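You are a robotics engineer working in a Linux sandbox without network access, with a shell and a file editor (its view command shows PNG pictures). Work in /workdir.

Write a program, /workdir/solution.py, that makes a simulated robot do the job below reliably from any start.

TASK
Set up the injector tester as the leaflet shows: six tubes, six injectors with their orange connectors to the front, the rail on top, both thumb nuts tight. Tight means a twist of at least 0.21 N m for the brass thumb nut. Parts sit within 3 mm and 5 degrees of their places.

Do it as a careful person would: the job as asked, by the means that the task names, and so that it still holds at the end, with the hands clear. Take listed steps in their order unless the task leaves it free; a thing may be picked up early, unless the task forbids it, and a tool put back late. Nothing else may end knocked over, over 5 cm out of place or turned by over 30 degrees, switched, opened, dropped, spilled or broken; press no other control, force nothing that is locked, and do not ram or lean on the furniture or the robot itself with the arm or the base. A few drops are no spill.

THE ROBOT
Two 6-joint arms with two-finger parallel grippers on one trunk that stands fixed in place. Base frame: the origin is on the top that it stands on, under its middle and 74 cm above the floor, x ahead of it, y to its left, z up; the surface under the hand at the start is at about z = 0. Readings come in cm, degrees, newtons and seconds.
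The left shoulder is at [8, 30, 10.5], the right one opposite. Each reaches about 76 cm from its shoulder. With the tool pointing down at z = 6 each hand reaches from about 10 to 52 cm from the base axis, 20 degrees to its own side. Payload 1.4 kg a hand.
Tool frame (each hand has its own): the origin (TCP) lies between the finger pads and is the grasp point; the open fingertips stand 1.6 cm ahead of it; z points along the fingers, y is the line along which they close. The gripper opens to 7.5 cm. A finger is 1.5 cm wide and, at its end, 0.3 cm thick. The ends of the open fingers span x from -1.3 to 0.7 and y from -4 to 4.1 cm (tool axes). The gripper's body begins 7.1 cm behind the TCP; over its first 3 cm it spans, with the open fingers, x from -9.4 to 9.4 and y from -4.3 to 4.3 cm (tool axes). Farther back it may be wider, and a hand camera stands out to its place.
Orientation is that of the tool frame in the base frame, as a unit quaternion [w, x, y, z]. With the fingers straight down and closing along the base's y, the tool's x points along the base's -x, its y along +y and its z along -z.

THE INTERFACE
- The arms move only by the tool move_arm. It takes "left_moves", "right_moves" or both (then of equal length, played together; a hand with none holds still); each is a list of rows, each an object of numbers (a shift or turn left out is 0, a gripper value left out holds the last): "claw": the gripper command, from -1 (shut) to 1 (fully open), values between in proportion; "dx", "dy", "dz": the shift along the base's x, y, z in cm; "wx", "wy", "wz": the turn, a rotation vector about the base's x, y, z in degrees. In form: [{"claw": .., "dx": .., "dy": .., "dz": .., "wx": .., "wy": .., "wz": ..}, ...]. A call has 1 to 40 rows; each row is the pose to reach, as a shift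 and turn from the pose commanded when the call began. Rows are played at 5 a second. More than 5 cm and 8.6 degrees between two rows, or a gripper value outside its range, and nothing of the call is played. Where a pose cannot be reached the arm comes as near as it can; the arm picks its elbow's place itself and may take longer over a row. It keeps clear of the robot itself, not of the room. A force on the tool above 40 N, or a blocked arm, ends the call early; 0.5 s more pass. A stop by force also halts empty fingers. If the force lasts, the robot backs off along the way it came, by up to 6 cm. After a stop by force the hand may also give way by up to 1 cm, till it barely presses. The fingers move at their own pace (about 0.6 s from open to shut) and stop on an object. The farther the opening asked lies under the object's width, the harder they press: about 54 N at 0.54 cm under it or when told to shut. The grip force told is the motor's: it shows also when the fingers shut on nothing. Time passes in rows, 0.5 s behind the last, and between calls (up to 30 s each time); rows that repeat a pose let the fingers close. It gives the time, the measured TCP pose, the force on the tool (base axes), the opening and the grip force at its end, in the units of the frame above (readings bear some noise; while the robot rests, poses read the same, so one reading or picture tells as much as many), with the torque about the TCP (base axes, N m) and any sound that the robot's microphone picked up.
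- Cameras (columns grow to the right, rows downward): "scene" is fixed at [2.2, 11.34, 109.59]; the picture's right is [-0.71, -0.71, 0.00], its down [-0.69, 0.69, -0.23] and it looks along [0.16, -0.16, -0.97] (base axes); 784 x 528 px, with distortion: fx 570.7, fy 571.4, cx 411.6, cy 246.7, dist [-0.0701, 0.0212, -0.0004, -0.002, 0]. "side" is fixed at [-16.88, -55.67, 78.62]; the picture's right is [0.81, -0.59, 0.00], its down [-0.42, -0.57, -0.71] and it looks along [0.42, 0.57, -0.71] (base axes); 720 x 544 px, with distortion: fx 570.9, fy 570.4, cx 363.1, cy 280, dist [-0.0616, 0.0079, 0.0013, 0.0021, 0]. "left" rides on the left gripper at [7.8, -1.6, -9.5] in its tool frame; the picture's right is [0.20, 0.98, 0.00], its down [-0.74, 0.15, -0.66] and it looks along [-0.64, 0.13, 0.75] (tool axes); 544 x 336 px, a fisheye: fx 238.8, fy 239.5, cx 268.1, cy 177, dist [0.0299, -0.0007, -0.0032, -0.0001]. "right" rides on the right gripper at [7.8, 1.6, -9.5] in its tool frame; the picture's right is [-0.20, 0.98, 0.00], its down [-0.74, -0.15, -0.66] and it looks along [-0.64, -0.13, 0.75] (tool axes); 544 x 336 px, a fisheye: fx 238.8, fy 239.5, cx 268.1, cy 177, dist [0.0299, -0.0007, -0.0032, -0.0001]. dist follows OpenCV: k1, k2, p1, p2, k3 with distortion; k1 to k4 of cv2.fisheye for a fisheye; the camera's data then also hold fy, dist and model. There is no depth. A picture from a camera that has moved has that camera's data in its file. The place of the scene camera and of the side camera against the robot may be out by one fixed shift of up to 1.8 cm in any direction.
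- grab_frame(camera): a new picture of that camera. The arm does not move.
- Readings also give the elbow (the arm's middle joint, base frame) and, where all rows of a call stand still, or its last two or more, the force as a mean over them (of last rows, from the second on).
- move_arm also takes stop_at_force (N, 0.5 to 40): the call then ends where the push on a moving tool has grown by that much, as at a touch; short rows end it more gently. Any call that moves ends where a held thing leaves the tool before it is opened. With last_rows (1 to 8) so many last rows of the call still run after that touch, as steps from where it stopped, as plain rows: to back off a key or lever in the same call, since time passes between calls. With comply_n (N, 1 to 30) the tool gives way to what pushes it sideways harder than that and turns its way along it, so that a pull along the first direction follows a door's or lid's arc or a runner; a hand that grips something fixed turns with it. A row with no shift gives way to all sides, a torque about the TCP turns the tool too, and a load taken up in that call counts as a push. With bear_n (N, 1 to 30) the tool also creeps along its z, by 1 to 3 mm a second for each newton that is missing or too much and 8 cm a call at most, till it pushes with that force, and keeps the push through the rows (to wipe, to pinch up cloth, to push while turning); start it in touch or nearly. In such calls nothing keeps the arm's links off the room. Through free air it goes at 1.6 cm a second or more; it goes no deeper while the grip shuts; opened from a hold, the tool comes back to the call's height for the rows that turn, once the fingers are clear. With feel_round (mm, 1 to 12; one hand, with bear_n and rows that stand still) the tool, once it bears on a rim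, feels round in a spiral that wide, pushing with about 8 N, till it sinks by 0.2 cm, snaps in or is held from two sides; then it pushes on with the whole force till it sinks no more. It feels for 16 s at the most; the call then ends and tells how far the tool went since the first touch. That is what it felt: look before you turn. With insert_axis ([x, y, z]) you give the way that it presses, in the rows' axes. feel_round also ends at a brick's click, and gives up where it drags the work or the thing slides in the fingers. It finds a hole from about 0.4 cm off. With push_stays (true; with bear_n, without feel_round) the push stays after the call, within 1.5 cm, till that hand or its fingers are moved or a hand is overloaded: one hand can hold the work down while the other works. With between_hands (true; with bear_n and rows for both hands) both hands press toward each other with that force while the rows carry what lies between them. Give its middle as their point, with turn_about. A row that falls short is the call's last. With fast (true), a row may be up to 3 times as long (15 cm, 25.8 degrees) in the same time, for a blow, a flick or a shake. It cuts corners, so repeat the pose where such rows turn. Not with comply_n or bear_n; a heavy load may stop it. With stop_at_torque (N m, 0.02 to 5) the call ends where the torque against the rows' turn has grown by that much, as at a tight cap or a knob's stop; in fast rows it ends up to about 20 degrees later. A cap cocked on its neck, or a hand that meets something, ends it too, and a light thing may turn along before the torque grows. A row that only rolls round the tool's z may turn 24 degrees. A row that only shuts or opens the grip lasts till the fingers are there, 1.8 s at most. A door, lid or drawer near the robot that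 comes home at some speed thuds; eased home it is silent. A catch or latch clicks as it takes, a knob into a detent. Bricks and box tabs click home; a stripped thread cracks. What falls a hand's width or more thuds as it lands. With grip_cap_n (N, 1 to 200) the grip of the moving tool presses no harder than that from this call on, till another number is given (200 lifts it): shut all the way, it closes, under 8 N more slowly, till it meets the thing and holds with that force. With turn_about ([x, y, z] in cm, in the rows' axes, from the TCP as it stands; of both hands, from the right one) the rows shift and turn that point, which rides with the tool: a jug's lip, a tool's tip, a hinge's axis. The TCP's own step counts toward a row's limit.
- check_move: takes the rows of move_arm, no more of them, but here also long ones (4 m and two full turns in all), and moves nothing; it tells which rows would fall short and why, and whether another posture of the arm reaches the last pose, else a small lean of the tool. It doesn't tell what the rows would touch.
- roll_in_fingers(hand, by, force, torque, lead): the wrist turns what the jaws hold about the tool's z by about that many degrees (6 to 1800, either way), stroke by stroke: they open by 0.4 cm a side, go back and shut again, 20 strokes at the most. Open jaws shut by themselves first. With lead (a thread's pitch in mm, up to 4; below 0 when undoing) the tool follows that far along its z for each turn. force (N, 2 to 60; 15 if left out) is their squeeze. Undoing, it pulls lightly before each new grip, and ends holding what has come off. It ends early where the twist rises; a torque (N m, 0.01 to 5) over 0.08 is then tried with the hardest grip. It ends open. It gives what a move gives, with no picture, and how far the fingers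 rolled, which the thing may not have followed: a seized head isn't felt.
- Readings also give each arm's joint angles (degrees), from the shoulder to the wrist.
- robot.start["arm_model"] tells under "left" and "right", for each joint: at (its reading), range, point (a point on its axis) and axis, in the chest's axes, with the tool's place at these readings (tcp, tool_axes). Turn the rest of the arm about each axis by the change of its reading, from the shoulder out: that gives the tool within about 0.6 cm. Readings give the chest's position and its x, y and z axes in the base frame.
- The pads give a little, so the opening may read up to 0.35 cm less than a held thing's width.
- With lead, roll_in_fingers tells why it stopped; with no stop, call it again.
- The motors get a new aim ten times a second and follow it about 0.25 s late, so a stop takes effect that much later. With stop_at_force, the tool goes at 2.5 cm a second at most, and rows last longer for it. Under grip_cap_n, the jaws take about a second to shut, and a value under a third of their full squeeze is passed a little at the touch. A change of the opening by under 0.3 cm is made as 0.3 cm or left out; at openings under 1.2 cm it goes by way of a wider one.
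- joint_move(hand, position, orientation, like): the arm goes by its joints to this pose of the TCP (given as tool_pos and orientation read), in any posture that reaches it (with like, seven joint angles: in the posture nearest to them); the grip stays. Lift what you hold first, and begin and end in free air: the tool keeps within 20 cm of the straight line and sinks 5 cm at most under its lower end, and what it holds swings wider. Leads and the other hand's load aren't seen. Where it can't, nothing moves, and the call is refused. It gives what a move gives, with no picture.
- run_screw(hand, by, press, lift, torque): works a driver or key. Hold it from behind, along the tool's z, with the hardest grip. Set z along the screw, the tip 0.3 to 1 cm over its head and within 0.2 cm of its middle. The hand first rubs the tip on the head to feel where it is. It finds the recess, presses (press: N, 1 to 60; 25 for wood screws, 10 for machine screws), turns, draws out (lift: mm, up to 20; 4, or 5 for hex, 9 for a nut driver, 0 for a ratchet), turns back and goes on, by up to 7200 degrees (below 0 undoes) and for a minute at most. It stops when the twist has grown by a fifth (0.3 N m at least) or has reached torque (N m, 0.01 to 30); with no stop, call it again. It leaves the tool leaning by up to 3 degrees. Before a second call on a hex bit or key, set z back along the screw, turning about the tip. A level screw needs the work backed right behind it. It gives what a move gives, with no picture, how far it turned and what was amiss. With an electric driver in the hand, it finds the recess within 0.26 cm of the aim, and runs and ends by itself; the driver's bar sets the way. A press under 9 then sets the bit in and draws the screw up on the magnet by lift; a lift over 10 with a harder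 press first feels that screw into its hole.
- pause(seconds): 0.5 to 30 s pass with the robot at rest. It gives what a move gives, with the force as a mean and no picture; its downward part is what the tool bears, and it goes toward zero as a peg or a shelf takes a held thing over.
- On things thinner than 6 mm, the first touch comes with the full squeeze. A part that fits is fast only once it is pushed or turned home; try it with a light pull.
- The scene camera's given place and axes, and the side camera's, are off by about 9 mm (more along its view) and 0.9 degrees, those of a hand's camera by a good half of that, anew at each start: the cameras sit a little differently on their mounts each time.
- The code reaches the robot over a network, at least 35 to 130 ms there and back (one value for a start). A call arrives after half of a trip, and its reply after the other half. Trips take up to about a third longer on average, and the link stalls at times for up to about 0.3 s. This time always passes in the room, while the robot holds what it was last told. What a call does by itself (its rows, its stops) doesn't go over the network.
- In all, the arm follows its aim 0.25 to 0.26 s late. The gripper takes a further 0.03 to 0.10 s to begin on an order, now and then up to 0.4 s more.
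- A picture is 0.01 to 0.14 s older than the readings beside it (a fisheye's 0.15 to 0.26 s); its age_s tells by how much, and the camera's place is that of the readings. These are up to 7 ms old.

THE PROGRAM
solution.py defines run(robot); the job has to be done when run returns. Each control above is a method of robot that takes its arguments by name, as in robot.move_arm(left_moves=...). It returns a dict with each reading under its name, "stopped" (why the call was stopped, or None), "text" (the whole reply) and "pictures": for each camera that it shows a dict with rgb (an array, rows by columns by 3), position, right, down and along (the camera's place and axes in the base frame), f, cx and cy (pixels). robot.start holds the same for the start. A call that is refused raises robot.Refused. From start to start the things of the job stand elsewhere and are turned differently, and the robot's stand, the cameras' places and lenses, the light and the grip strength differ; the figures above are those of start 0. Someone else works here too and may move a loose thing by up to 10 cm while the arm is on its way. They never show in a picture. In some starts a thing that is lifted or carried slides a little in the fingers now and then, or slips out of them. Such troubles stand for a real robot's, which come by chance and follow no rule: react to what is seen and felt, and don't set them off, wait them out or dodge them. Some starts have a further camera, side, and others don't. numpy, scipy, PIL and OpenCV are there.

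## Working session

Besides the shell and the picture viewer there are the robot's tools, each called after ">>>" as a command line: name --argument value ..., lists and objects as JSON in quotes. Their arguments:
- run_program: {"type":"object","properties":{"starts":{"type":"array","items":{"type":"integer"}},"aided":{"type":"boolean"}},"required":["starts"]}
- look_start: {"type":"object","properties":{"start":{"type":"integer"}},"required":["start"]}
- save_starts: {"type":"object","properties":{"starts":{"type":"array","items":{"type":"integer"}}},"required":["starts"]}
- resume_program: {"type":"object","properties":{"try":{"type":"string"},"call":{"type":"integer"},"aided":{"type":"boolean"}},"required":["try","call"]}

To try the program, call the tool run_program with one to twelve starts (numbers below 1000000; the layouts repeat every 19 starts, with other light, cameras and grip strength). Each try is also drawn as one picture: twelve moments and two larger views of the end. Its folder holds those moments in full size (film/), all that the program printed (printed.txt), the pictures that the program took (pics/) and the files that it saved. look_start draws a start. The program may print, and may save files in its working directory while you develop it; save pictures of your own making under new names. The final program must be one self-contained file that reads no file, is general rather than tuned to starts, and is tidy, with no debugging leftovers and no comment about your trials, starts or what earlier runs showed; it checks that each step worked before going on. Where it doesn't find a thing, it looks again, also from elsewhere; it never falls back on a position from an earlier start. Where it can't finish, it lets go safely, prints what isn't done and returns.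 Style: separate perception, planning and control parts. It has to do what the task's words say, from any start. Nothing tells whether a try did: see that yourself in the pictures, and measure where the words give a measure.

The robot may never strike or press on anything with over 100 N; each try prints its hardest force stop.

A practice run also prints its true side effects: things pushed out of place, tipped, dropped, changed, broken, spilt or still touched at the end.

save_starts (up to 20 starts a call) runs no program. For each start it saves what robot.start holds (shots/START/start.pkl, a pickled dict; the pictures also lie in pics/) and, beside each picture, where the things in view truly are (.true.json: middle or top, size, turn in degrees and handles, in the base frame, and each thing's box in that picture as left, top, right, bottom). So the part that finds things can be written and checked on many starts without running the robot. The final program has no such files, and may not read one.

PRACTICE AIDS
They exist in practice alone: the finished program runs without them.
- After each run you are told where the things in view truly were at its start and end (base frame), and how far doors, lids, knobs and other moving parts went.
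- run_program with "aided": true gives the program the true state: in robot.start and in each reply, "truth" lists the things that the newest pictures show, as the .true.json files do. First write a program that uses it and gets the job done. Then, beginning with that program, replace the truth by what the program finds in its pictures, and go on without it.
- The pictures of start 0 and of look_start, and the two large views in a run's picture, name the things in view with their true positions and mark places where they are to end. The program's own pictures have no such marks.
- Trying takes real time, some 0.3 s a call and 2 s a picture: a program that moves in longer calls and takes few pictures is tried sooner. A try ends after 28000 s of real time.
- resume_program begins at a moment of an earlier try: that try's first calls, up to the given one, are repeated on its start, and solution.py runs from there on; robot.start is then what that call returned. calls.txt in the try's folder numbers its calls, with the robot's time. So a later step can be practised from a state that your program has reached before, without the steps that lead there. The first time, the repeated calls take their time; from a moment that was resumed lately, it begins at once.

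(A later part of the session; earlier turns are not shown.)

>>> run_program --starts '[209,210,211,212,213,214,218,223,224,225,226,227]'

```text
start 209: the program ran to its end; ended at 1904 s after 944 calls; force stops 0; side effects: none; picture: runs/028_start209/film.png
truly, at the start (base frame, cm): measuring tube middle [25.7, 26.5, 5.0], turned 5.0 degrees; fuel injector middle [19.3, -30.2, 4.0], turned -70.0 degrees; measuring tube middle [18.5, 27.0, 5.0], turned -117.0 degrees; fuel injector middle [21.0, -34.9, 4.0], turned -70.0 degrees; measuring tube middle [22.3, 40.7, 5.0], turned -124.0 degrees; fuel injector middle [22.7, -39.6, 4.0], turned -70.0 degrees; measuring tube middle [32.1, 26.5, 5.0], turned -86.0 degrees; fuel injector middle [25.5, -28.0, 4.0], turned -70.0 degrees; measuring tube middle [33.2, 33.7, 5.0], turned 93.0 degrees; fuel injector middle [27.1, -32.7, 4.0], turned -70.0 degrees; measuring tube middle [40.5, 34.3, 5.0], turned -102.0 degrees; fuel injector middle [28.8, -37.4, 4.0], turned -70.0 degrees; red fuel rail middle [46.9, 0.4, 2.1], turned -108.0 degrees; brass thumb nut middle [46.9, 28.0, 1.0], turned 69.0 degrees; brass thumb nut middle [49.8, -22.9, 1.0], turned -113.0 degrees; injector holder middle [24.6, -33.7, 1.1], turned -70.0 degrees
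truly, at the end (base frame, cm): measuring tube middle [31.5, 11.5, 7.0], turned 6.0 degrees; fuel injector middle [30.8, -2.3, 13.8], turned -90.0 degrees; measuring tube middle [31.5, -2.3, 7.0], turned 144.0 degrees; fuel injector middle [30.8, 2.3, 13.8], turned -90.0 degrees; measuring tube middle [31.5, 2.3, 7.0], turned 107.0 degrees; fuel injector middle [30.8, 11.5, 13.8], turned -90.0 degrees; measuring tube middle [31.5, -11.5, 7.0], turned -126.0 degrees; fuel injector middle [30.8, -11.5, 13.8], turned -90.0 degrees; measuring tube middle [31.5, 6.9, 7.0], turned 42.0 degrees; fuel injector middle [30.8, -6.9, 13.8], turned -91.0 degrees; measuring tube middle [31.5, -6.9, 7.0], turned 157.0 degrees; fuel injector middle [30.8, 6.9, 13.8], turned -90.0 degrees; red fuel rail middle [31.5, 0.0, 18.0], turned -90.0 degrees; brass thumb nut middle [31.5, 15.2, 19.5], turned 30.0 degrees; brass thumb nut middle [31.5, -15.2, 19.5], turned -26.0 degrees; injector holder middle [24.6, -33.7, 1.1], turned -70.0 degrees
All steps are carried out.

start 210: the program ran to its end; ended at 1778 s after 930 calls; force stops 0; side effects: none; picture: runs/028_start210/film.png
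truly, at the start (base frame, cm): measuring tube middle [20.3, 22.6, 5.0], turned -126.0 degrees; fuel injector middle [26.6, -25.2, 4.0], turned -83.0 degrees; measuring tube middle [27.7, 33.5, 5.0], turned -116.0 degrees; fuel injector middle [27.2, -30.2, 4.0], turned -83.0 degrees; measuring tube middle [15.8, 34.4, 5.0], turned 81.0 degrees; fuel injector middle [27.9, -35.2, 4.0], turned -83.0 degrees; measuring tube middle [40.2, 27.4, 5.0], turned 157.0 degrees; fuel injector middle [33.1, -24.4, 4.0], turned -83.0 degrees; measuring tube middle [46.0, 34.2, 5.0], turned -76.0 degrees; fuel injector middle [33.7, -29.4, 4.0], turned -83.0 degrees; measuring tube middle [34.4, 47.6, 5.0], turned -75.0 degrees; fuel injector middle [34.3, -34.3, 4.0], turned -83.0 degrees; red fuel rail middle [45.9, 5.5, 2.1], turned -85.0 degrees; brass thumb nut middle [48.0, 25.8, 1.0], turned -120.0 degrees; brass thumb nut middle [40.9, -21.4, 1.0], turned -86.0 degrees; injector holder middle [31.0, -29.7, 1.1], turned -83.0 degrees
truly, at the end (base frame, cm): measuring tube middle [31.5, 7.3, 7.0], turned 173.0 degrees; fuel injector middle [30.8, -1.9, 13.8], turned -91.0 degrees; measuring tube middle [31.5, -1.9, 7.0], turned 84.0 degrees; fuel injector middle [30.8, -6.5, 13.8], turned -90.0 degrees; measuring tube middle [31.5, 2.7, 7.0], turned -59.0 degrees; fuel injector middle [30.7, 16.5, 13.8], turned -91.0 degrees; measuring tube middle [31.5, -6.5, 7.0], turned 68.0 degrees; fuel injector middle [30.8, 7.3, 13.8], turned -90.0 degrees; measuring tube middle [31.5, 11.9, 7.0], turned -104.0 degrees; fuel injector middle [30.8, 2.7, 13.8], turned -90.0 degrees; measuring tube middle [31.5, 16.5, 7.0], turned -156.0 degrees; fuel injector middle [30.7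, 11.9, 13.8], turned -90.0 degrees; red fuel rail middle [31.5, 5.0, 18.0], turned -90.0 degrees; brass thumb nut middle [31.5, 20.2, 19.5], turned -75.0 degrees; brass thumb nut middle [31.5, -10.2, 19.5], turned 27.0 degrees
All steps are carried out.

start 211: the program ran to its end; ended at 2021 s after 937 calls; force stops 0; side effects: none; picture: runs/028_start211/film.png
truly, at the start (base frame, cm): measuring tube middle [17.1, 20.0, 5.0], turned -70.0 degrees; fuel injector middle [29.1, -30.9, 4.0], turned -102.0 degrees; measuring tube middle [27.0, 24.4, 5.0], turned 79.0 degrees; fuel injector middle [28.1, -35.8, 4.0], turned -102.0 degrees; measuring tube middle [25.7, 34.5, 5.0], turned -88.0 degrees; fuel injector middle [27.1, -40.7, 4.0], turned -102.0 degrees; measuring tube middle [33.5, 19.8, 5.0], turned -32.0 degrees; fuel injector middle [35.5, -32.2, 4.0], turned -102.0 degrees; measuring tube middle [46.3, 20.5, 5.0], turned -66.0 degrees; fuel injector middle [34.5, -37.1, 4.0], turned -102.0 degrees; measuring tube middle [42.5, 31.3, 5.0], turned -120.0 degrees; fuel injector middle [33.5, -42.0, 4.0], turned -102.0 degrees; red fuel rail middle [46.8, -6.1, 2.1], turned -104.0 degrees; brass thumb nut middle [45.2, 14.5, 1.0], turned -102.0 degrees; brass thumb nut middle [46.0, -28.0, 1.0], turned -112.0 degrees; injector holder middle [31.8, -36.6, 1.1], turned -102.0 degrees
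truly, at the end (base frame, cm): measuring tube middle [31.5, 6.5, 7.0], turned -58.0 degrees; fuel injector middle [30.8, -7.3, 13.8], turned -90.0 degrees; measuring tube middle [31.5, -11.9, 7.0], turned 59.0 degrees; fuel injector middle [30.8, -2.7, 13.8], turned -90.0 degrees; measuring tube middle [31.6, -16.5, 7.0], turned 122.0 degrees; fuel injector middle [30.8, 1.9, 13.8], turned -91.0 degrees; measuring tube middle [31.5, -7.3, 7.0], turned -142.0 degrees; fuel injector middle [30.8, 6.5, 13.8], turned -90.0 degrees; measuring tube middle [31.5, -2.7, 7.0], turned -67.0 degrees; fuel injector middle [30.8, -16.5, 13.8], turned -89.0 degrees; measuring tube middle [31.5, 1.9, 7.0], turned 161.0 degrees; fuel injector middle [30.8, -11.9, 13.8], turned -90.0 degrees; red fuel rail middle [31.6, -5.0, 18.0], turned -90.0 degrees; brass thumb nut middle [31.5, 10.2, 19.5], turned -91.0 degrees; brass thumb nut middle [31.5, -20.2, 19.5], turned -37.0 degrees
All steps are carried out.

start 212: the program ran to its end; ended at 1855 s after 885 calls; force stops 0; side effects: none; picture: runs/028_start212/film.png
truly, at the start (base frame, cm): measuring tube middle [24.3, 28.7, 5.0], turned -56.0 degrees; fuel injector middle [15.1, -16.1, 4.0], turned -75.0 degrees; measuring tube middle [28.6, 35.4, 5.0], turned -104.0 degrees; fuel injector middle [16.3, -21.0, 4.0], turned -75.0 degrees; measuring tube middle [17.0, 42.8, 5.0], turned -31.0 degrees; fuel injector middle [17.6, -25.8, 4.0], turned -75.0 degrees; measuring tube middle [40.8, 34.3, 5.0], turned -87.0 degrees; fuel injector middle [21.4, -14.5, 4.0], turned -75.0 degrees; measuring tube middle [49.0, 34.3, 5.0], turned -66.0 degrees; fuel injector middle [22.6, -19.3, 4.0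], turned -75.0 degrees; measuring tube middle [38.7, 41.6, 5.0], turned 8.0 degrees; fuel injector middle [23.9, -24.2, 4.0], turned -75.0 degrees; red fuel rail middle [44.1, 8.9, 2.1], turned -105.0 degrees; brass thumb nut middle [47.9, 28.9, 1.0], turned -90.0 degrees; brass thumb nut middle [33.2, -19.5, 1.0], turned -66.0 degrees; injector holder middle [20.0, -20.0, 1.1], turned -75.0 degrees
truly, at the end (base frame, cm): measuring tube middle [31.6, 7.3, 7.0], turned -146.0 degrees; fuel injector middle [30.8, -6.5, 13.8], turned -90.0 degrees; measuring tube middle [31.5, 16.5, 7.0], turned 175.0 degrees; fuel injector middle [30.8, 7.3, 13.8], turned -89.0 degrees; measuring tube middle [31.5, 2.7, 7.0], turned 178.0 degrees; fuel injector middle [30.8, 2.7, 13.8], turned -89.0 degrees; measuring tube middle [31.5, 11.9, 7.0], turned -158.0 degrees; fuel injector middle [30.8, 16.5, 13.8], turned -90.0 degrees; measuring tube middle [31.5, -1.9, 7.0], turned -116.0 degrees; fuel injector middle [30.8, 11.9, 13.8], turned -89.0 degrees; measuring tube middle [31.5, -6.5, 7.0], turned -171.0 degrees; fuel injector middle [30.8, -1.9, 13.8], turned -90.0 degrees; red fuel rail middle [31.5, 5.0, 18.0], turned -90.0 degrees; brass thumb nut middle [31.5, 20.2, 19.5], turned -71.0 degrees; brass thumb nut middle [31.5, -10.2, 19.5], turned 36.0 degrees
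All steps are carried out.

start 213: the program ran to its end; ended at 1874 s after 941 calls; force stops 0; side effects: none; picture: runs/028_start213/film.png
truly, at the start (base frame, cm): measuring tube middle [17.6, 17.1, 5.0], turned 145.0 degrees; fuel injector middle [23.6, -30.3, 4.0], turned -82.0 degrees; measuring tube middle [20.0, 27.1, 5.0], turned -125.0 degrees; fuel injector middle [24.3, -35.2, 4.0], turned -82.0 degrees; measuring tube middle [27.5, 26.3, 5.0], turned -106.0 degrees; fuel injector middle [25.0, -40.2, 4.0], turned -82.0 degrees; measuring tube middle [43.6, 20.2, 5.0], turned -104.0 degrees; fuel injector middle [30.0, -29.4, 4.0], turned -82.0 degrees; measuring tube middle [34.4, 28.3, 5.0], turned -94.0 degrees; fuel injector middle [30.7, -34.3, 4.0], turned -82.0 degrees; measuring tube middle [25.5, 20.6, 5.0], turned -93.0 degrees; fuel injector middle [31.4, -39.3, 4.0], turned -82.0 degrees; red fuel rail middle [47.0, -3.7, 2.1], turned 105.0 degrees; brass thumb nut middle [50.2, 18.8, 1.0], turned 39.0 degrees; brass thumb nut middle [46.9, -24.7, 1.0], turned -88.0 degrees; injector holder middle [28.0, -34.7, 1.1], turned -82.0 degrees
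truly, at the end (base frame, cm): measuring tube middle [31.5, 6.5, 7.0], turned 96.0 degrees; fuel injector middle [30.8, -7.3, 13.8], turned -89.0 degrees; measuring tube middle [31.5, -11.9, 7.0], turned 146.0 degrees; fuel injector middle [30.8, -2.7, 13.8], turned -90.0 degrees; measuring tube middle [31.5, -7.3, 7.0], turned -140.0 degrees; fuel injector middle [30.8, 1.9, 13.8], turned -90.0 degrees; measuring tube middle [31.5, -16.5, 7.0], turned 167.0 degrees; fuel injector middle [30.8, 6.5, 13.8], turned -90.0 degrees; measuring tube middle [31.5, 1.9, 7.0], turned -134.0 degrees; fuel injector middle [30.8, -11.9, 13.8], turned -90.0 degrees; measuring tube middle [31.5, -2.7, 7.0], turned -93.0 degrees; fuel injector middle [30.8, -16.5, 13.8], turned -89.0 degrees; red fuel rail middle [31.6, -5.0, 18.0], turned 90.0 degrees; brass thumb nut middle [31.5, 10.2, 19.5], turned -28.0 degrees; brass thumb nut middle [31.5, -20.2, 19.5], turned -126.0 degrees
All steps are carried out.

start 214: the program ran to its end; ended at 2195 s after 1044 calls; force stops 0; side effects: none; picture: runs/028_start214/film.png
truly, at the start (base frame, cm): measuring tube middle [17.7, 21.0, 5.0], turned -118.0 degrees; fuel injector middle [18.2, -35.9, 4.0], turned -55.0 degrees; measuring tube middle [23.0, 14.9, 5.0], turned -97.0 degrees; fuel injector middle [21.0, -40.0, 4.0], turned -55.0 degrees; measuring tube middle [15.3, 30.8, 5.0], turned -93.0 degrees; fuel injector middle [23.9, -44.2, 4.0], turned -55.0 degrees; measuring tube middle [42.1, 21.1, 5.0], turned -119.0 degrees; fuel injector middle [23.6, -32.2, 4.0], turned -55.0 degrees; measuring tube middle [26.4, 21.7, 5.0], turned -74.0 degrees; fuel injector middle [26.4, -36.3, 4.0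], turned -55.0 degrees; measuring tube middle [35.6, 25.8, 5.0], turned -125.0 degrees; fuel injector middle [29.2, -40.5, 4.0], turned -55.0 degrees; red fuel rail middle [44.8, 0.6, 2.1], turned -97.0 degrees; brass thumb nut middle [51.5, 25.6, 1.0], turned 0.0 degrees; brass thumb nut middle [38.5, -30.4, 1.0], turned -82.0 degrees; injector holder middle [24.1, -37.9, 1.1], turned -55.0 degrees
truly, at the end (base frame, cm): measuring tube middle [31.5, -2.7, 7.0], turned -167.0 degrees; fuel injector middle [30.8, -7.3, 13.8], turned -90.0 degrees; measuring tube middle [31.5, -16.5, 7.0], turned -79.0 degrees; fuel injector middle [30.8, 1.9, 13.8], turned -90.0 degrees; measuring tube middle [31.5, -7.3, 7.0], turned -125.0 degrees; fuel injector middle [30.8, 6.5, 13.8], turned -90.0 degrees; measuring tube middle [31.5, 1.9, 7.0], turned -129.0 degrees; fuel injector middle [30.8, -11.9, 13.8], turned -90.0 degrees; measuring tube middle [31.5, -11.9, 7.0], turned -124.0 degrees; fuel injector middle [30.8, -2.7, 13.8], turned -90.0 degrees; measuring tube middle [31.5, 6.5, 7.0], turned 115.0 degrees; fuel injector middle [30.8, -16.5, 13.8], turned -90.0 degrees; red fuel rail middle [31.6, -5.0, 18.0], turned -90.0 degrees; brass thumb nut middle [31.5, 10.2, 19.5], turned 70.0 degrees; brass thumb nut middle [31.5, -20.2, 19.5], turned -69.0 degrees; injector holder middle [24.2, -37.9, 1.1], turned -56.0 degrees
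All steps are carried out.

start 218: the program ran to its end; ended at 1605 s after 858 calls; force stops 0; side effects: none; picture: runs/028_start218/film.png
truly, at the start (base frame, cm): measuring tube middle [23.6, 47.7, 5.0], turned 67.0 degrees; fuel injector middle [19.7, -4.9, 4.0], turned -93.0 degrees; measuring tube middle [17.3, 57.4, 5.0], turned -103.0 degrees; fuel injector middle [19.4, -9.9, 4.0], turned -93.0 degrees; measuring tube middle [25.4, 57.7, 5.0], turned -148.0 degrees; fuel injector middle [19.1, -14.9, 4.0], turned -93.0 degrees; measuring tube middle [33.1, 49.9, 5.0], turned -101.0 degrees; fuel injector middle [26.2, -5.3, 4.0], turned -93.0 degrees; measuring tube middle [42.9, 56.5, 5.0], turned -1.0 degrees; fuel injector middle [25.9, -10.3, 4.0], turned -93.0 degrees; measuring tube middle [37.1, 65.2, 5.0], turned -85.0 degrees; fuel injector middle [25.6, -15.2, 4.0], turned -93.0 degrees; red fuel rail middle [46.8, 20.9, 2.1], turned -108.0 degrees; brass thumb nut middle [42.2, 51.4, 1.0], turned -125.0 degrees; brass thumb nut middle [40.2, -2.5, 1.0], turned -78.0 degrees; injector holder middle [23.2, -10.1, 1.1], turned -93.0 degrees
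truly, at the end (base frame, cm): measuring tube middle [31.5, 27.3, 7.0], turned 8.0 degrees; fuel injector middle [30.8, 18.1, 13.8], turned -90.0 degrees; measuring tube middle [31.5, 36.5, 7.0], turned 7.0 degrees; fuel injector middle [30.8, 36.5, 13.8], turned -92.0 degrees; measuring tube middle [31.5, 31.9, 7.0], turned 111.0 degrees; fuel injector middle [30.8, 31.9, 13.8], turned -90.0 degrees; measuring tube middle [31.5, 13.5, 7.0], turned -163.0 degrees; fuel injector middle [30.7, 27.3, 13.8], turned -90.0 degrees; measuring tube middle [31.6, 18.0, 7.0], turned -101.0 degrees; fuel injector middle [30.7, 13.5, 13.8], turned -89.0 degrees; measuring tube middle [31.5, 22.7, 7.0], turned -166.0 degrees; fuel injector middle [30.7, 22.7, 13.8], turned -91.0 degrees; red fuel rail middle [31.5, 25.0, 18.0], turned -90.0 degrees; brass thumb nut middle [31.5, 40.2, 19.6], turned -42.0 degrees; brass thumb nut middle [31.5, 9.8, 19.5], turned -83.0 degrees
All steps are carried out.

start 223: the program ran to its end; ended at 1750 s after 907 calls; force stops 0; side effects: none; picture: runs/028_start223/film.png
truly, at the start (base frame, cm): measuring tube middle [21.8, -1.3, 5.0], turned -67.0 degrees; fuel injector middle [24.6, -53.5, 4.0], turned -106.0 degrees; measuring tube middle [29.1, 2.1, 5.0], turned -91.0 degrees; fuel injector middle [23.2, -58.3, 4.0], turned -106.0 degrees; measuring tube middle [26.6, 14.4, 5.0], turned 61.0 degrees; fuel injector middle [21.9, -63.1, 4.0], turned -106.0 degrees; measuring tube middle [43.6, 2.5, 5.0], turned -68.0 degrees; fuel injector middle [30.9, -55.3, 4.0], turned -106.0 degrees; measuring tube middle [37.7, 3.1, 5.0], turned -168.0 degrees; fuel injector middle [29.5, -60.1, 4.0], turned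 -106.0 degrees; measuring tube middle [35.2, 15.8, 5.0], turned -83.0 degrees; fuel injector middle [28.1, -64.9, 4.0], turned -106.0 degrees; red fuel rail middle [43.4, -20.8, 2.1], turned -99.0 degrees; brass thumb nut middle [51.8, 2.7, 1.0], turned -114.0 degrees; brass thumb nut middle [43.9, -52.7, 1.0], turned -113.0 degrees; leaflet middle [62.6, -28.9, 13.3], turned -85.0 degrees
truly, at the end (base frame, cm): measuring tube middle [31.5, -13.5, 7.0], turned -106.0 degrees; fuel injector middle [30.8, -18.1, 13.8], turned -90.0 degrees; measuring tube middle [31.5, -36.5, 7.0], turned -81.0 degrees; fuel injector middle [30.7, -36.5, 13.8], turned -90.0 degrees; measuring tube middle [31.5, -31.9, 7.0], turned 71.0 degrees; fuel injector middle [30.7, -13.5, 13.8], turned -90.0 degrees; measuring tube middle [31.5, -22.7, 7.0], turned -58.0 degrees; fuel injector middle [30.7, -27.3, 13.8], turned -90.0 degrees; measuring tube middle [31.6, -18.1, 7.0], turned -98.0 degrees; fuel injector middle [30.8, -31.9, 13.8], turned -90.0 degrees; measuring tube middle [31.5, -27.3, 7.0], turned -74.0 degrees; fuel injector middle [30.7, -22.7, 13.8], turned -90.0 degrees; red fuel rail middle [31.5, -25.0, 18.0], turned 90.0 degrees; brass thumb nut middle [31.5, -40.2, 19.5], turned -131.0 degrees; brass thumb nut middle [31.5, -9.8, 19.5], turned -132.0 degrees; injector holder middle [26.9, -59.3, 1.1], turned -106.0 degrees
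All steps are carried out.

start 224: the program ran to its end; ended at 2090 s after 1053 calls; force stops 0; side effects: none; picture: runs/028_start224/film.png
truly, at the start (base frame, cm): measuring tube middle [42.3, 30.4, 5.0], turned -84.0 degrees; fuel injector middle [28.3, -22.6, 4.0], turned -95.0 degrees; measuring tube middle [21.5, 25.3, 5.0], turned -71.0 degrees; fuel injector middle [27.8, -27.6, 4.0], turned -95.0 degrees; measuring tube middle [24.6, 45.9, 5.0], turned -120.0 degrees; fuel injector middle [27.4, -32.6, 4.0], turned -95.0 degrees; measuring tube middle [28.1, 31.2, 5.0], turned 111.0 degrees; fuel injector middle [34.8, -23.2, 4.0], turned -95.0 degrees; measuring tube middle [37.6, 37.6, 5.0], turned -58.0 degrees; fuel injector middle [34.3, -28.2, 4.0], turned -95.0 degrees; measuring tube middle [38.7, 47.5, 5.0], turned -62.0 degrees; fuel injector middle [33.8, -33.2, 4.0], turned -95.0 degrees; red fuel rail middle [46.9, 7.0, 2.1], turned 97.0 degrees; brass thumb nut middle [44.5, 35.5, 1.0], turned 80.0 degrees; brass thumb nut middle [48.3, -19.4, 1.0], turned -108.0 degrees; injector holder middle [31.6, -28.0, 1.1], turned -95.0 degrees
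truly, at the end (base frame, cm): measuring tube middle [31.6, -6.5, 7.0], turned 104.0 degrees; fuel injector middle [30.8, -6.5, 13.8], turned -90.0 degrees; measuring tube middle [31.6, 2.7, 7.0], turned -170.0 degrees; fuel injector middle [30.8, -1.9, 13.8], turned -89.0 degrees; measuring tube middle [31.5, 7.3, 7.0], turned -169.0 degrees; fuel injector middle [30.8, 2.7, 13.8], turned -88.0 degrees; measuring tube middle [31.5, 16.5, 7.0], turned 40.0 degrees; fuel injector middle [30.7, 11.9, 13.8], turned -91.0 degrees; measuring tube middle [31.5, 11.9, 7.0], turned -60.0 degrees; fuel injector middle [30.7, 16.5, 13.8], turned -90.0 degrees; measuring tube middle [31.5, -1.9, 7.0], turned -132.0 degrees; fuel injector middle [30.8, 7.3, 13.8], turned -89.0 degrees; red fuel rail middle [31.5, 5.0, 18.0], turned 90.0 degrees; brass thumb nut middle [31.5, 20.2, 19.5], turned 64.0 degrees; brass thumb nut middle [31.5, -10.2, 19.5], turned -94.0 degrees
All steps are carried out.

start 225: the program ran to its end; ended at 938 s after 324 calls; force stops 0; side effects: none; picture: runs/028_start225/film.png
truly, at the start (base frame, cm): measuring tube middle [17.3, 22.5, 5.0], turned -93.0 degrees; fuel injector middle [25.2, -27.5, 4.0], turned -112.0 degrees; measuring tube middle [28.5, 26.0, 5.0], turned -91.0 degrees; fuel injector middle [23.3, -32.1, 4.0], turned -112.0 degrees; measuring tube middle [20.0, 33.9, 5.0], turned -84.0 degrees; fuel injector middle [21.4, -36.8, 4.0], turned -112.0 degrees; measuring tube middle [42.1, 23.9, 5.0], turned -66.0 degrees; fuel injector middle [31.2, -29.9, 4.0], turned -112.0 degrees; measuring tube middle [35.1, 25.8, 5.0], turned -53.0 degrees; fuel injector middle [29.3, -34.6, 4.0], turned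 -112.0 degrees; measuring tube middle [33.7, 33.2, 5.0], turned -115.0 degrees; fuel injector middle [27.5, -39.2, 4.0], turned -112.0 degrees; red fuel rail middle [50.0, -5.8, 2.1], turned -93.0 degrees; brass thumb nut middle [41.2, 16.0, 1.0], turned -83.0 degrees; brass thumb nut middle [39.5, -33.5, 1.0], turned -109.0 degrees; injector holder middle [26.8, -33.5, 1.1], turned -112.0 degrees
truly, at the end (base frame, cm): measuring tube middle [17.3, 22.5, 5.0], turned -93.0 degrees; fuel injector middle [25.2, -27.5, 4.0], turned -112.0 degrees; measuring tube middle [28.5, 26.0, 5.0], turned -91.0 degrees; fuel injector middle [23.3, -32.1, 4.0], turned -112.0 degrees; measuring tube middle [20.0, 33.9, 5.0], turned -84.0 degrees; fuel injector middle [21.4, -36.8, 4.0], turned -112.0 degrees; measuring tube middle [42.1, 23.9, 5.0], turned -66.0 degrees; fuel injector middle [31.2, -29.9, 4.0], turned -112.0 degrees; measuring tube middle [35.1, 25.8, 5.0], turned -53.0 degrees; fuel injector middle [29.3, -34.6, 4.0], turned -112.0 degrees; measuring tube middle [33.7, 33.2, 5.0], turned -115.0 degrees; fuel injector middle [27.5, -39.2, 4.0], turned -112.0 degrees; red fuel rail middle [50.0, -5.8, 2.1], turned -93.0 degrees; brass thumb nut middle [41.2, 16.0, 1.0], turned -83.0 degrees; brass thumb nut middle [39.5, -33.5, 1.0], turned -109.0 degrees
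Not done: tube, 6 of 6 not in place.
Not done: injector, 6 of 6 not in place.
Not done: rail, 1 of 1 not in place.
Not done: thumb nut, 2 of 2 not in place.
Not done: the connectors and the thumb nuts have not passed their last check (the stand is not to be seen).

start 226: the program ran to its end; ended at 1897 s after 974 calls; force stops 0; side effects: none; picture: runs/028_start226/film.png
truly, at the start (base frame, cm): measuring tube middle [22.0, 10.4, 5.0], turned -104.0 degrees; fuel injector middle [28.6, -36.6, 4.0], turned -75.0 degrees; measuring tube middle [22.9, 25.8, 5.0], turned -124.0 degrees; fuel injector middle [29.8, -41.4, 4.0], turned -75.0 degrees; measuring tube middle [16.4, 31.0, 5.0], turned -115.0 degrees; fuel injector middle [31.1, -46.2, 4.0], turned -75.0 degrees; measuring tube middle [28.3, 18.5, 5.0], turned -72.0 degrees; fuel injector middle [34.8, -34.9, 4.0], turned -75.0 degrees; measuring tube middle [33.2, 26.8, 5.0], turned -72.0 degrees; fuel injector middle [36.1, -39.7, 4.0], turned -75.0 degrees; measuring tube middle [49.6, 33.6, 5.0], turned -4.0 degrees; fuel injector middle [37.4, -44.6, 4.0], turned -75.0 degrees; red fuel rail middle [40.3, -4.7, 2.1], turned -93.0 degrees; brass thumb nut middle [47.2, 6.4, 1.0], turned -84.0 degrees; brass thumb nut middle [47.3, -29.3, 1.0], turned -109.0 degrees; injector holder middle [33.5, -40.4, 1.1], turned -75.0 degrees
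truly, at the end (base frame, cm): measuring tube middle [31.5, 6.5, 7.0], turned -34.0 degrees; fuel injector middle [30.8, -11.9, 13.8], turned -90.0 degrees; measuring tube middle [31.5, -2.7, 7.0], turned 146.0 degrees; fuel injector middle [30.7, 1.9, 13.8], turned -90.0 degrees; measuring tube middle [31.5, -7.3, 7.0], turned 135.0 degrees; fuel injector middle [30.8, 6.5, 13.8], turned -91.0 degrees; measuring tube middle [31.5, -11.9, 7.0], turned -52.0 degrees; fuel injector middle [30.8, -7.3, 13.8], turned -91.0 degrees; measuring tube middle [31.5, 1.9, 7.0], turned -92.0 degrees; fuel injector middle [30.7, -2.7, 13.8], turned -90.0 degrees; measuring tube middle [31.5, -16.5, 7.0], turned -25.0 degrees; fuel injector middle [30.8, -16.5, 13.8], turned -90.0 degrees; red fuel rail middle [31.5, -5.0, 18.0], turned -90.0 degrees; brass thumb nut middle [31.5, 10.2, 19.5], turned 175.0 degrees; brass thumb nut middle [31.5, -20.2, 19.5], turned -13.0 degrees
All steps are carried out.

start 227: the program ran to its end; ended at 1720 s after 892 calls; force stops 0; side effects: none; picture: runs/028_start227/film.png
truly, at the start (base frame, cm): measuring tube middle [18.6, 53.1, 5.0], turned -67.0 degrees; fuel injector middle [22.3, 0.3, 4.0], turned -114.0 degrees; measuring tube middle [23.7, 61.6, 5.0], turned -77.0 degrees; fuel injector middle [20.3, -4.3, 4.0], turned -114.0 degrees; measuring tube middle [13.1, 58.8, 5.0], turned -99.0 degrees; fuel injector middle [18.3, -8.9, 4.0], turned -114.0 degrees; measuring tube middle [28.4, 55.2, 5.0], turned 85.0 degrees; fuel injector middle [28.2, -2.3, 4.0], turned -114.0 degrees; measuring tube middle [38.6, 56.6, 5.0], turned -15.0 degrees; fuel injector middle [26.2, -6.9, 4.0], turned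 -114.0 degrees; measuring tube middle [30.3, 72.6, 5.0], turned -86.0 degrees; fuel injector middle [24.2, -11.5, 4.0], turned -114.0 degrees; red fuel rail middle [40.0, 28.3, 2.1], turned -72.0 degrees; brass thumb nut middle [43.6, 48.7, 1.0], turned -57.0 degrees; brass thumb nut middle [39.6, 6.1, 1.0], turned -114.0 degrees; leaflet middle [58.9, 18.2, 13.3], turned -88.0 degrees
truly, at the end (base frame, cm): measuring tube middle [26.5, 23.1, 7.0], turned 131.0 degrees; fuel injector middle [25.7, 18.5, 13.8], turned -90.0 degrees; measuring tube middle [26.5, 32.3, 7.0], turned -146.0 degrees; fuel injector middle [25.7, 23.1, 13.8], turned -90.0 degrees; measuring tube middle [26.5, 41.5, 7.0], turned -100.0 degrees; fuel injector middle [25.8, 32.3, 13.8], turned -89.0 degrees; measuring tube middle [26.5, 27.7, 7.0], turned -95.0 degrees; fuel injector middle [25.8, 27.7, 13.8], turned -89.0 degrees; measuring tube middle [26.5, 36.9, 7.0], turned 77.0 degrees; fuel injector middle [25.8, 36.9, 13.8], turned -90.0 degrees; measuring tube middle [26.5, 18.5, 7.0], turned 75.0 degrees; fuel injector middle [25.7, 41.5, 13.8], turned -89.0 degrees; red fuel rail middle [26.5, 30.0, 18.0], turned -90.0 degrees; brass thumb nut middle [26.5, 14.8, 19.5], turned -74.0 degrees; brass thumb nut middle [26.5, 45.2, 19.5], turned -126.0 degrees
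All steps are carried out.
```

```bash
cd /workdir; ls runs/028_start225/pics | head -12 | tr '\n' ' '; sed -n 1,54p dev/src/75_eyes.py; cat dev/src/30_picture.py | sed -n 55,111p
```

```text
000_left.json 000_left.png 000_right.json 000_right.png 000_scene.json 000_scene.png 000_side.json 000_side.png 001_left.json 001_left.png 005_right.json 005_right.png # ======================================================================================
# Control: taking pictures and keeping the bench up to date
# ======================================================================================

BENCH_AREA = (2, -82), (72, 86)


class Sight:
    """A hand's picture, the grippers and loads that may stand in its way, and the tool's pose with its covariance."""

    def __init__(self, picture, screens, tool, cov):
        self.picture, self.screens, self.tool, self.cov = picture, screens, tool, cov

    def doubt(self, pose):
        """Covariance that the camera's uncertain place adds to what the picture tells about a pose."""
        carry = adjoint(inverse(pose) @ self.tool)
        return carry @ self.cov @ carry.T


class Eyes:
    """Takes the pictures and hands them to perception."""

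    def __init__(self, rig, bench):
        self.rig, self.bench = rig, bench
        self.scene_in_stand = None
        self.lenses = {}

    def hide_arms(self, picture, arms):
        """Leave out what some arms hide. Returns their grippers and loads."""
        screens = []
        for arm in arms:
            picture.cover(np.vstack(arm_balls(arm.hand, arm.joints, arm.tool)[:2]) * [1, 1, 1, 1.2])
            screens += arm.bodies(arm.tool)
        return screens

    def scene(self):
        """A top view of the whole bench, and what stands in its way."""
        pose = None if self.scene_in_stand is None else self.bench.stand.pose @ self.scene_in_stand
        picture = self.rig.picture("scene", pose)
        screens = self.hide_arms(picture, self.rig.arms.values())
        return TopView(picture, *BENCH_AREA), screens

    def find_stand(self, arm=None):
        """Find the stand in the scene picture, or in that of an arm, and start the calibration from there."""
        view, screens = self.scene()
        scene_pose = view.picture.pose
        if arm:
            view = TopView(self.rig.picture(arm.hand, arm.tool @ arm.mount), *BENCH_AREA)
        match = max(find(view, STANDS, screens, rise=1.0), key=lambda m: m.quality * m.count, default=None)
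        if match is None or match.quality < 0.5:
            return False
        self.rig.calibration.restart(match.pose)
        self.scene_in_stand = inverse(match.pose) @ scene_pose
        return True
        self.open = np.ones(self.raw.shape[:2], np.uint8)

    def project(self, points):
        """Pixels of points that are given in the camera's frame."""
        k = self.dist
        if self.fisheye:
            r = np.hypot(points[..., 0], points[..., 1]) + 1e-9
            t = np.arctan2(r, points[..., 2])
            s = np.minimum(t * t, 2.0)
            flat = points[..., :2] * (t * (1 + s * (k[0] + s * (k[1] + s * (k[2] + s * k[3])))) / r)[..., None]
        else:
            depth = np.maximum(points[..., 2], 1e-3)
            x, y = points[..., 0] / depth, points[..., 1] / depth
            s = x * x + y * y
            scale = 1 + s * (k[0] + s * (k[1] + s * k[4]))
            flat = np.stack([x * scale + 2 * k[2] * x * y + k[3] * (s + 2 * x * x),
                             y * scale + k[2] * (s + 2 * y * y) + 2 * k[3] * x * y], -1)
        return flat * self.focal + self.middle

    def pixels(self, points):
        """Pixels of points that are given in the base frame."""
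        return self.project(transform(inverse(self.pose), points))

    def shows(self, pixels, border=4):
        rows, columns = self.raw.shape[:2]
        inside = np.all((pixels > border) & (pixels < np.array([columns, rows]) - 1 - border), -1)
        if self.fisheye:
            inside &= np.linalg.norm(pixels - [columns / 2, rows / 2], axis=-1) < columns / 2 - 6 - border
        cells = np.clip(pixels, 0, [columns - 1, rows - 1]).astype(int)
        return inside & (self.open[cells[..., 1], cells[..., 0]] > 0)

    def cover(self, balls):
        """Leave out the part of the picture that some balls (x, y, z, radius) hide."""
        for ball, local in zip(balls, transform(inverse(self.pose), balls[:, :3])):
            if local[2] > max(ball[3], 0.4 * np.hypot(local[0], local[1])):
                radius = ball[3] * self.focal[0] / (np.linalg.norm(local) if self.fisheye else local[2])
                cv2.circle(self.open, self.project(local).astype(int).tolist(), int(radius), 0, -1)

    def sample(self, pixels, image=None):
        """Colours at a two-dimensional array of pixels."""
        pixels = pixels.astype(np.float32)
        return cv2.remap(self.colours if image is None else image, pixels[..., 0], pixels[..., 1],
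                         cv2.INTER_LINEAR, borderMode=cv2.BORDER_REPLICATE)

    def balance(self, middle_y, fallback=None):
        """Scale the colours so that the bench has the colour WOOD. Returns the gains."""
        x, y = np.meshgrid(np.arange(8, 58, 1.0), middle_y + np.arange(-48, 48, 1.0))
        pixels = self.pixels(np.stack([x, y, 0 * x], -1))
        seen = self.sample(pixels, self.raw)[self.shows(pixels)]
        r, g, b = seen.T
        wood = seen[(r > 1.15 * b) & (r < 2.1 * b) & (r < 1.4 * g) & (g > 1.08 * b) & (g > 0.27)]
        gains = WOOD / np.median(wood, 0) if len(wood) > 150 else fallback
        if gains is not None:
            self.colours = self.raw * np.float32(gains)
        return gains
```

```bash
cd /workdir; cat dev/src/55_survey.py
```

```text
# ======================================================================================
# Perception: searching the whole bench
# ======================================================================================

def patch(xs, ys, z):
    return np.array([[x, y, z] for x in xs for y in ys], float)


def circle(radius, z, count=8):
    return np.array([rot_z(2 * np.pi * k / count) @ [radius, 0, z] for k in range(count)])


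def on_axis(*heights):
    return np.outer(heights, UP)


def turns(rest, step_deg, first_deg=-180, last_deg=179):
    return [make_pose(rotation=rot_z(DEG * yaw)) @ rest for yaw in range(first_deg, last_deg + 1, step_deg)]


def tilted(shape, step_deg, tilts_deg=(90,), rolls_deg=(0,), floors=(0,)):
    """Poses of a shape that is rolled about its axis, tilted, set on a floor and turned every way."""
    poses = [make_pose(rotation=rot_y(tilt * DEG) @ rot_z(roll * DEG)) for tilt in tilts_deg for roll in rolls_deg]
    return [turned for pose, floor in itertools.product(poses, floors)
            for turned in turns(shifted(pose, (floor - Body(shape, pose).bottom) * UP), step_deg)]


STANDING, FALLEN, FACE_DOWN, PROPPED = range(4)
RARITY = (0.0, 0.02, 0.04, 0.08)


class Kind:
    """A kind of thing: its shape, spots of known paint on it, and the poses in which it rests, by how upset it is.

    Around the first group of spots, at the distance halo, that paint should not show.
    Of a thing that lies face down, only the back spots show.
    """

    def __init__(self, name, number, shape, spots, halo, standing, fallen=(), propped=(), face_down=(), back_spots=()):
        self.name, self.number, self.shape, self.spots, self.halo = name, number, shape, spots, halo
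        self.rests, self.back_spots = (standing, fallen, face_down, propped), back_spots
        self.middle = spots[0][1].mean(0)
        self.core = np.vstack([self.middle, *[points for _, points in spots[1:]]])
        self.size = np.ptp(surface_points(shape), axis=0).max()

    def upset(self, pose):
        """How upset a thing is at a pose."""
        return next((level for level in range(PROPPED)
                     if any(abs(tilt_of(pose) - tilt_of(rest)) < 0.07 for rest in self.rests[level])), PROPPED)


UPRIGHT = np.eye(4)
FLOORS = (0.0, 2.2)
STANDS = Kind("stand", 1, STAND, [("slate", patch(np.linspace(-4.3, 4.3, 4), np.linspace(-18.8, 18.8, 10), 1)),
                                  ("black", patch([-4.3, 4.3], np.linspace(-17, 17, 10), 1))], 2.0,
              turns(UPRIGHT, 3, -45, 45))
LEAFLETS = Kind("leaflet", 1, LEAFLET, [("white", np.vstack([patch([0.57 * z], np.linspace(-20.3, 20.3, 8), z)
                                                             for z in (1, 9, 17, 25)]))], 2.2,
                turns(UPRIGHT, 3, -30, 30))
HOLDERS = Kind("holder", 1, HOLDER, [("white", patch([-5.2, 0, 5.2], np.linspace(-6.9, 6.9, 7), 2))], 3.0,
               turns(UPRIGHT, 6, -90, 89))
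TUBES = Kind("tube", 6, TUBE, [("white", np.vstack([circle(1.1, 9.8), circle(1.1, 8.8)])),
                               ("glass", on_axis(1, 2.5, 4, 5.5, 7))], 1.3,
             [UPRIGHT], tilted(TUBE, 10), tilted(TUBE, 15, (20, 38, 56, 74, 106, 124, 142)))
ON_CONNECTOR = patch([-1.5, -2.0], [-0.3, 0.3], 4.4)
INJECTORS = Kind("injector", 6, INJECTOR, [("orange", ON_CONNECTOR), ("black", on_axis(5, 5.8, 6.4))], 1.4,
                 turns(make_pose(0.6 * UP), 12),
                 tilted(INJECTOR, 12, [90], (83, -83), FLOORS) + tilted(INJECTOR, 12, [65], [180], FLOORS),
                 tilted(INJECTOR, 24, (20, 45, 70, 90, 115), range(0, 360, 60), FLOORS),
                 tilted(INJECTOR, 12, (98, 112, 121), [180]),
                 [("black", on_axis(3.7, 4.6, 5.5, 6.5)), ("steel", on_axis(1.2, 2.4)),
                  ("orange or hidden", ON_CONNECTOR)])
RAILS = Kind("rail", 1, RAIL, [("red", patch([-0.6, 0.6], np.linspace(-16.2, 16.2, 12), 1.5))], 2.2,
             turns(UPRIGHT, 3, -90, 89), tilted(RAIL, 3))
NUTS = Kind("thumb nut", 2, NUT, [("brass", circle(0.9, 1.4))], 1.3,
            [UPRIGHT], tilted(NUT, 360, [180]) + tilted(NUT, 30, (60.4, 90)))


class TopView:
    """A picture redrawn as seen from straight above, in layers that are true to scale at their heights."""

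    CELL = 0.35
    UNSEEN = 0.45

    def __init__(self, picture, low, high):
        self.picture, self.layers = picture, {}
        self.places = np.stack(np.meshgrid(*map(np.arange, low, high, [self.CELL] * 2), indexing="ij"), -1)

    def layer(self, height, paint):
        if height not in self.layers:
            pixels = self.picture.pixels(np.dstack([self.places, np.full(self.places.shape[:2], height)]))
            self.layers[height] = self.picture.shows(pixels, 0), self.picture.sample(pixels)
        if (height, paint) not in self.layers:
            shown, colours = self.layers[height]
            self.layers[height, paint] = np.where(shown, likeness(colours, paint), self.UNSEEN).astype(np.float32)
        return self.layers[height, paint]

    def mean_at(self, points, paint):
        """For each cell, how much the points, counted from there, look like the paint."""
        size = self.places.shape[1::-1]
        shifts = [np.float32([[1, 0, -round(y / self.CELL)], [0, 1, -round(x / self.CELL)]]) for x, y, _ in points]
        return sum(cv2.warpAffine(self.layer(round(point[2]), paint), shift, size, flags=cv2.INTER_NEAREST)
                   for point, shift in zip(points, shifts)) / len(points)

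    def score(self, kind, pose, upset):
        """For each cell, how much a thing at the pose, counted from there, suits the picture."""
        spots = kind.back_spots if upset == FACE_DOWN else kind.spots
        groups = [(paint, transform(pose, points)) for paint, points in spots]
        paint, points = groups[0]
        halo = (points[:, None] + circle(kind.halo, 0, 12)).reshape(-1, 3)
        hull = cv2.convexHull(points[:, :2].astype(np.float32))
        halo = halo[[cv2.pointPolygonTest(hull, tuple(p[:2]), True) < -0.9 * kind.halo for p in halo]]
        halo = halo[np.linspace(0, len(halo) - 1, min(len(halo), 10 + len(points) // 2)).astype(int)]
        return np.prod([self.mean_at(p, c) ** (1 if p is points else 0.5) for c, p in groups]
                       + [1 - self.mean_at(halo, paint)], axis=0)

    def guesses(self, kind, upset, least=0.3):
        """For each place that looks like a thing of the kind, its likely poses there and how upset they are."""
        rests = [(shifted(rest, -transform(rest, kind.middle) * [1, 1, 0]), level)
                 for level in range(upset + 1) for rest in kind.rests[level]]
        scores = np.array([self.score(kind, *rest) for rest in rests])
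        best = scores.max(0)
        for _ in range(2 * kind.number + 2):
            cell = np.unravel_index(best.argmax(), best.shape)
            if best[cell] < least:
                return
            near = np.linalg.norm(self.places - self.places[cell], axis=-1) < 2 * kind.halo
            best[np.linalg.norm(self.places - self.places[cell], axis=-1) < (2.6 if kind.number > 1 else 8)] = 0
            local = scores[:, near]
            yield [(shifted(rests[k][0], [*self.places[near][local[k].argmax()], 0]), rests[k][1])
                   for k in np.argsort(-local.max(1)) if local[k].max() > 0.6 * local.max()]


def on_bench(pose, shift, turn_deg, rise=0.1, tilt_deg=0.3):
    """Covariance, in its own axes, of the pose of a thing that rests on the bench."""
    back = block_diag(pose[:3, :3].T, pose[:3, :3].T)
    return back @ spread(np.array([shift, shift, rise]), np.array([tilt_deg, tilt_deg, turn_deg])) @ back.T


def fit_body(picture, shape, pose, cov, screens=()):
    return fit_outline(picture, [Body(shape, pose)], screens, pose, cov)


def fit_guess(picture, kind, guess, upset, screens, rise):
    """Fit a guessed pose. A loose thing is then moved along the line of sight until it rests where the guess did."""
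    pivot = adjoint(make_pose(kind.middle * UP))
    cov = on_bench(guess, 0.35, 60 / kind.size, rise, (0.3, 0.3, 5, 10)[upset])
    match = fit_body(picture, kind.shape, guess, pivot @ cov @ pivot.T, screens)
    if kind is not STANDS:
        ray = match.pose[:3, 3] - picture.pose[:3, 3]
        drop = Body(kind.shape, guess).bottom - Body(kind.shape, match.pose).bottom
        match.pose = shifted(match.pose, ray * drop / ray[2])
    match.quality -= RARITY[upset]
    return match


def find(view, kind, screens, upset=STANDING, rise=0.1, is_possible=lambda *guess: True):
    """Matches for the things of a kind that a top view shows, in poses that are no more upset than given."""
    most = (4, 10, 14, 12) if view.picture.fisheye else (1, 4, 0, 0)
    for guesses in view.guesses(kind, upset):
        tried = []
        for pose, level in guesses:
            apart = [np.linalg.norm(twist_between(pose, other) * [0.3, 0.3, 0.3, 1, 1, 1])
                     for other, its_level in tried if its_level == level]
            if len(apart) < most[level] and min(apart, default=1) > 0.55 and is_possible(kind, pose, level):
                tried.append((pose, level))
        fits = [(fit_guess(view.picture, kind, pose, level, screens, rise), level) for pose, level in tried]
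        if matches := [match for match, level in fits if is_possible(kind, match.pose, level)]:
            yield best_match(matches)
```

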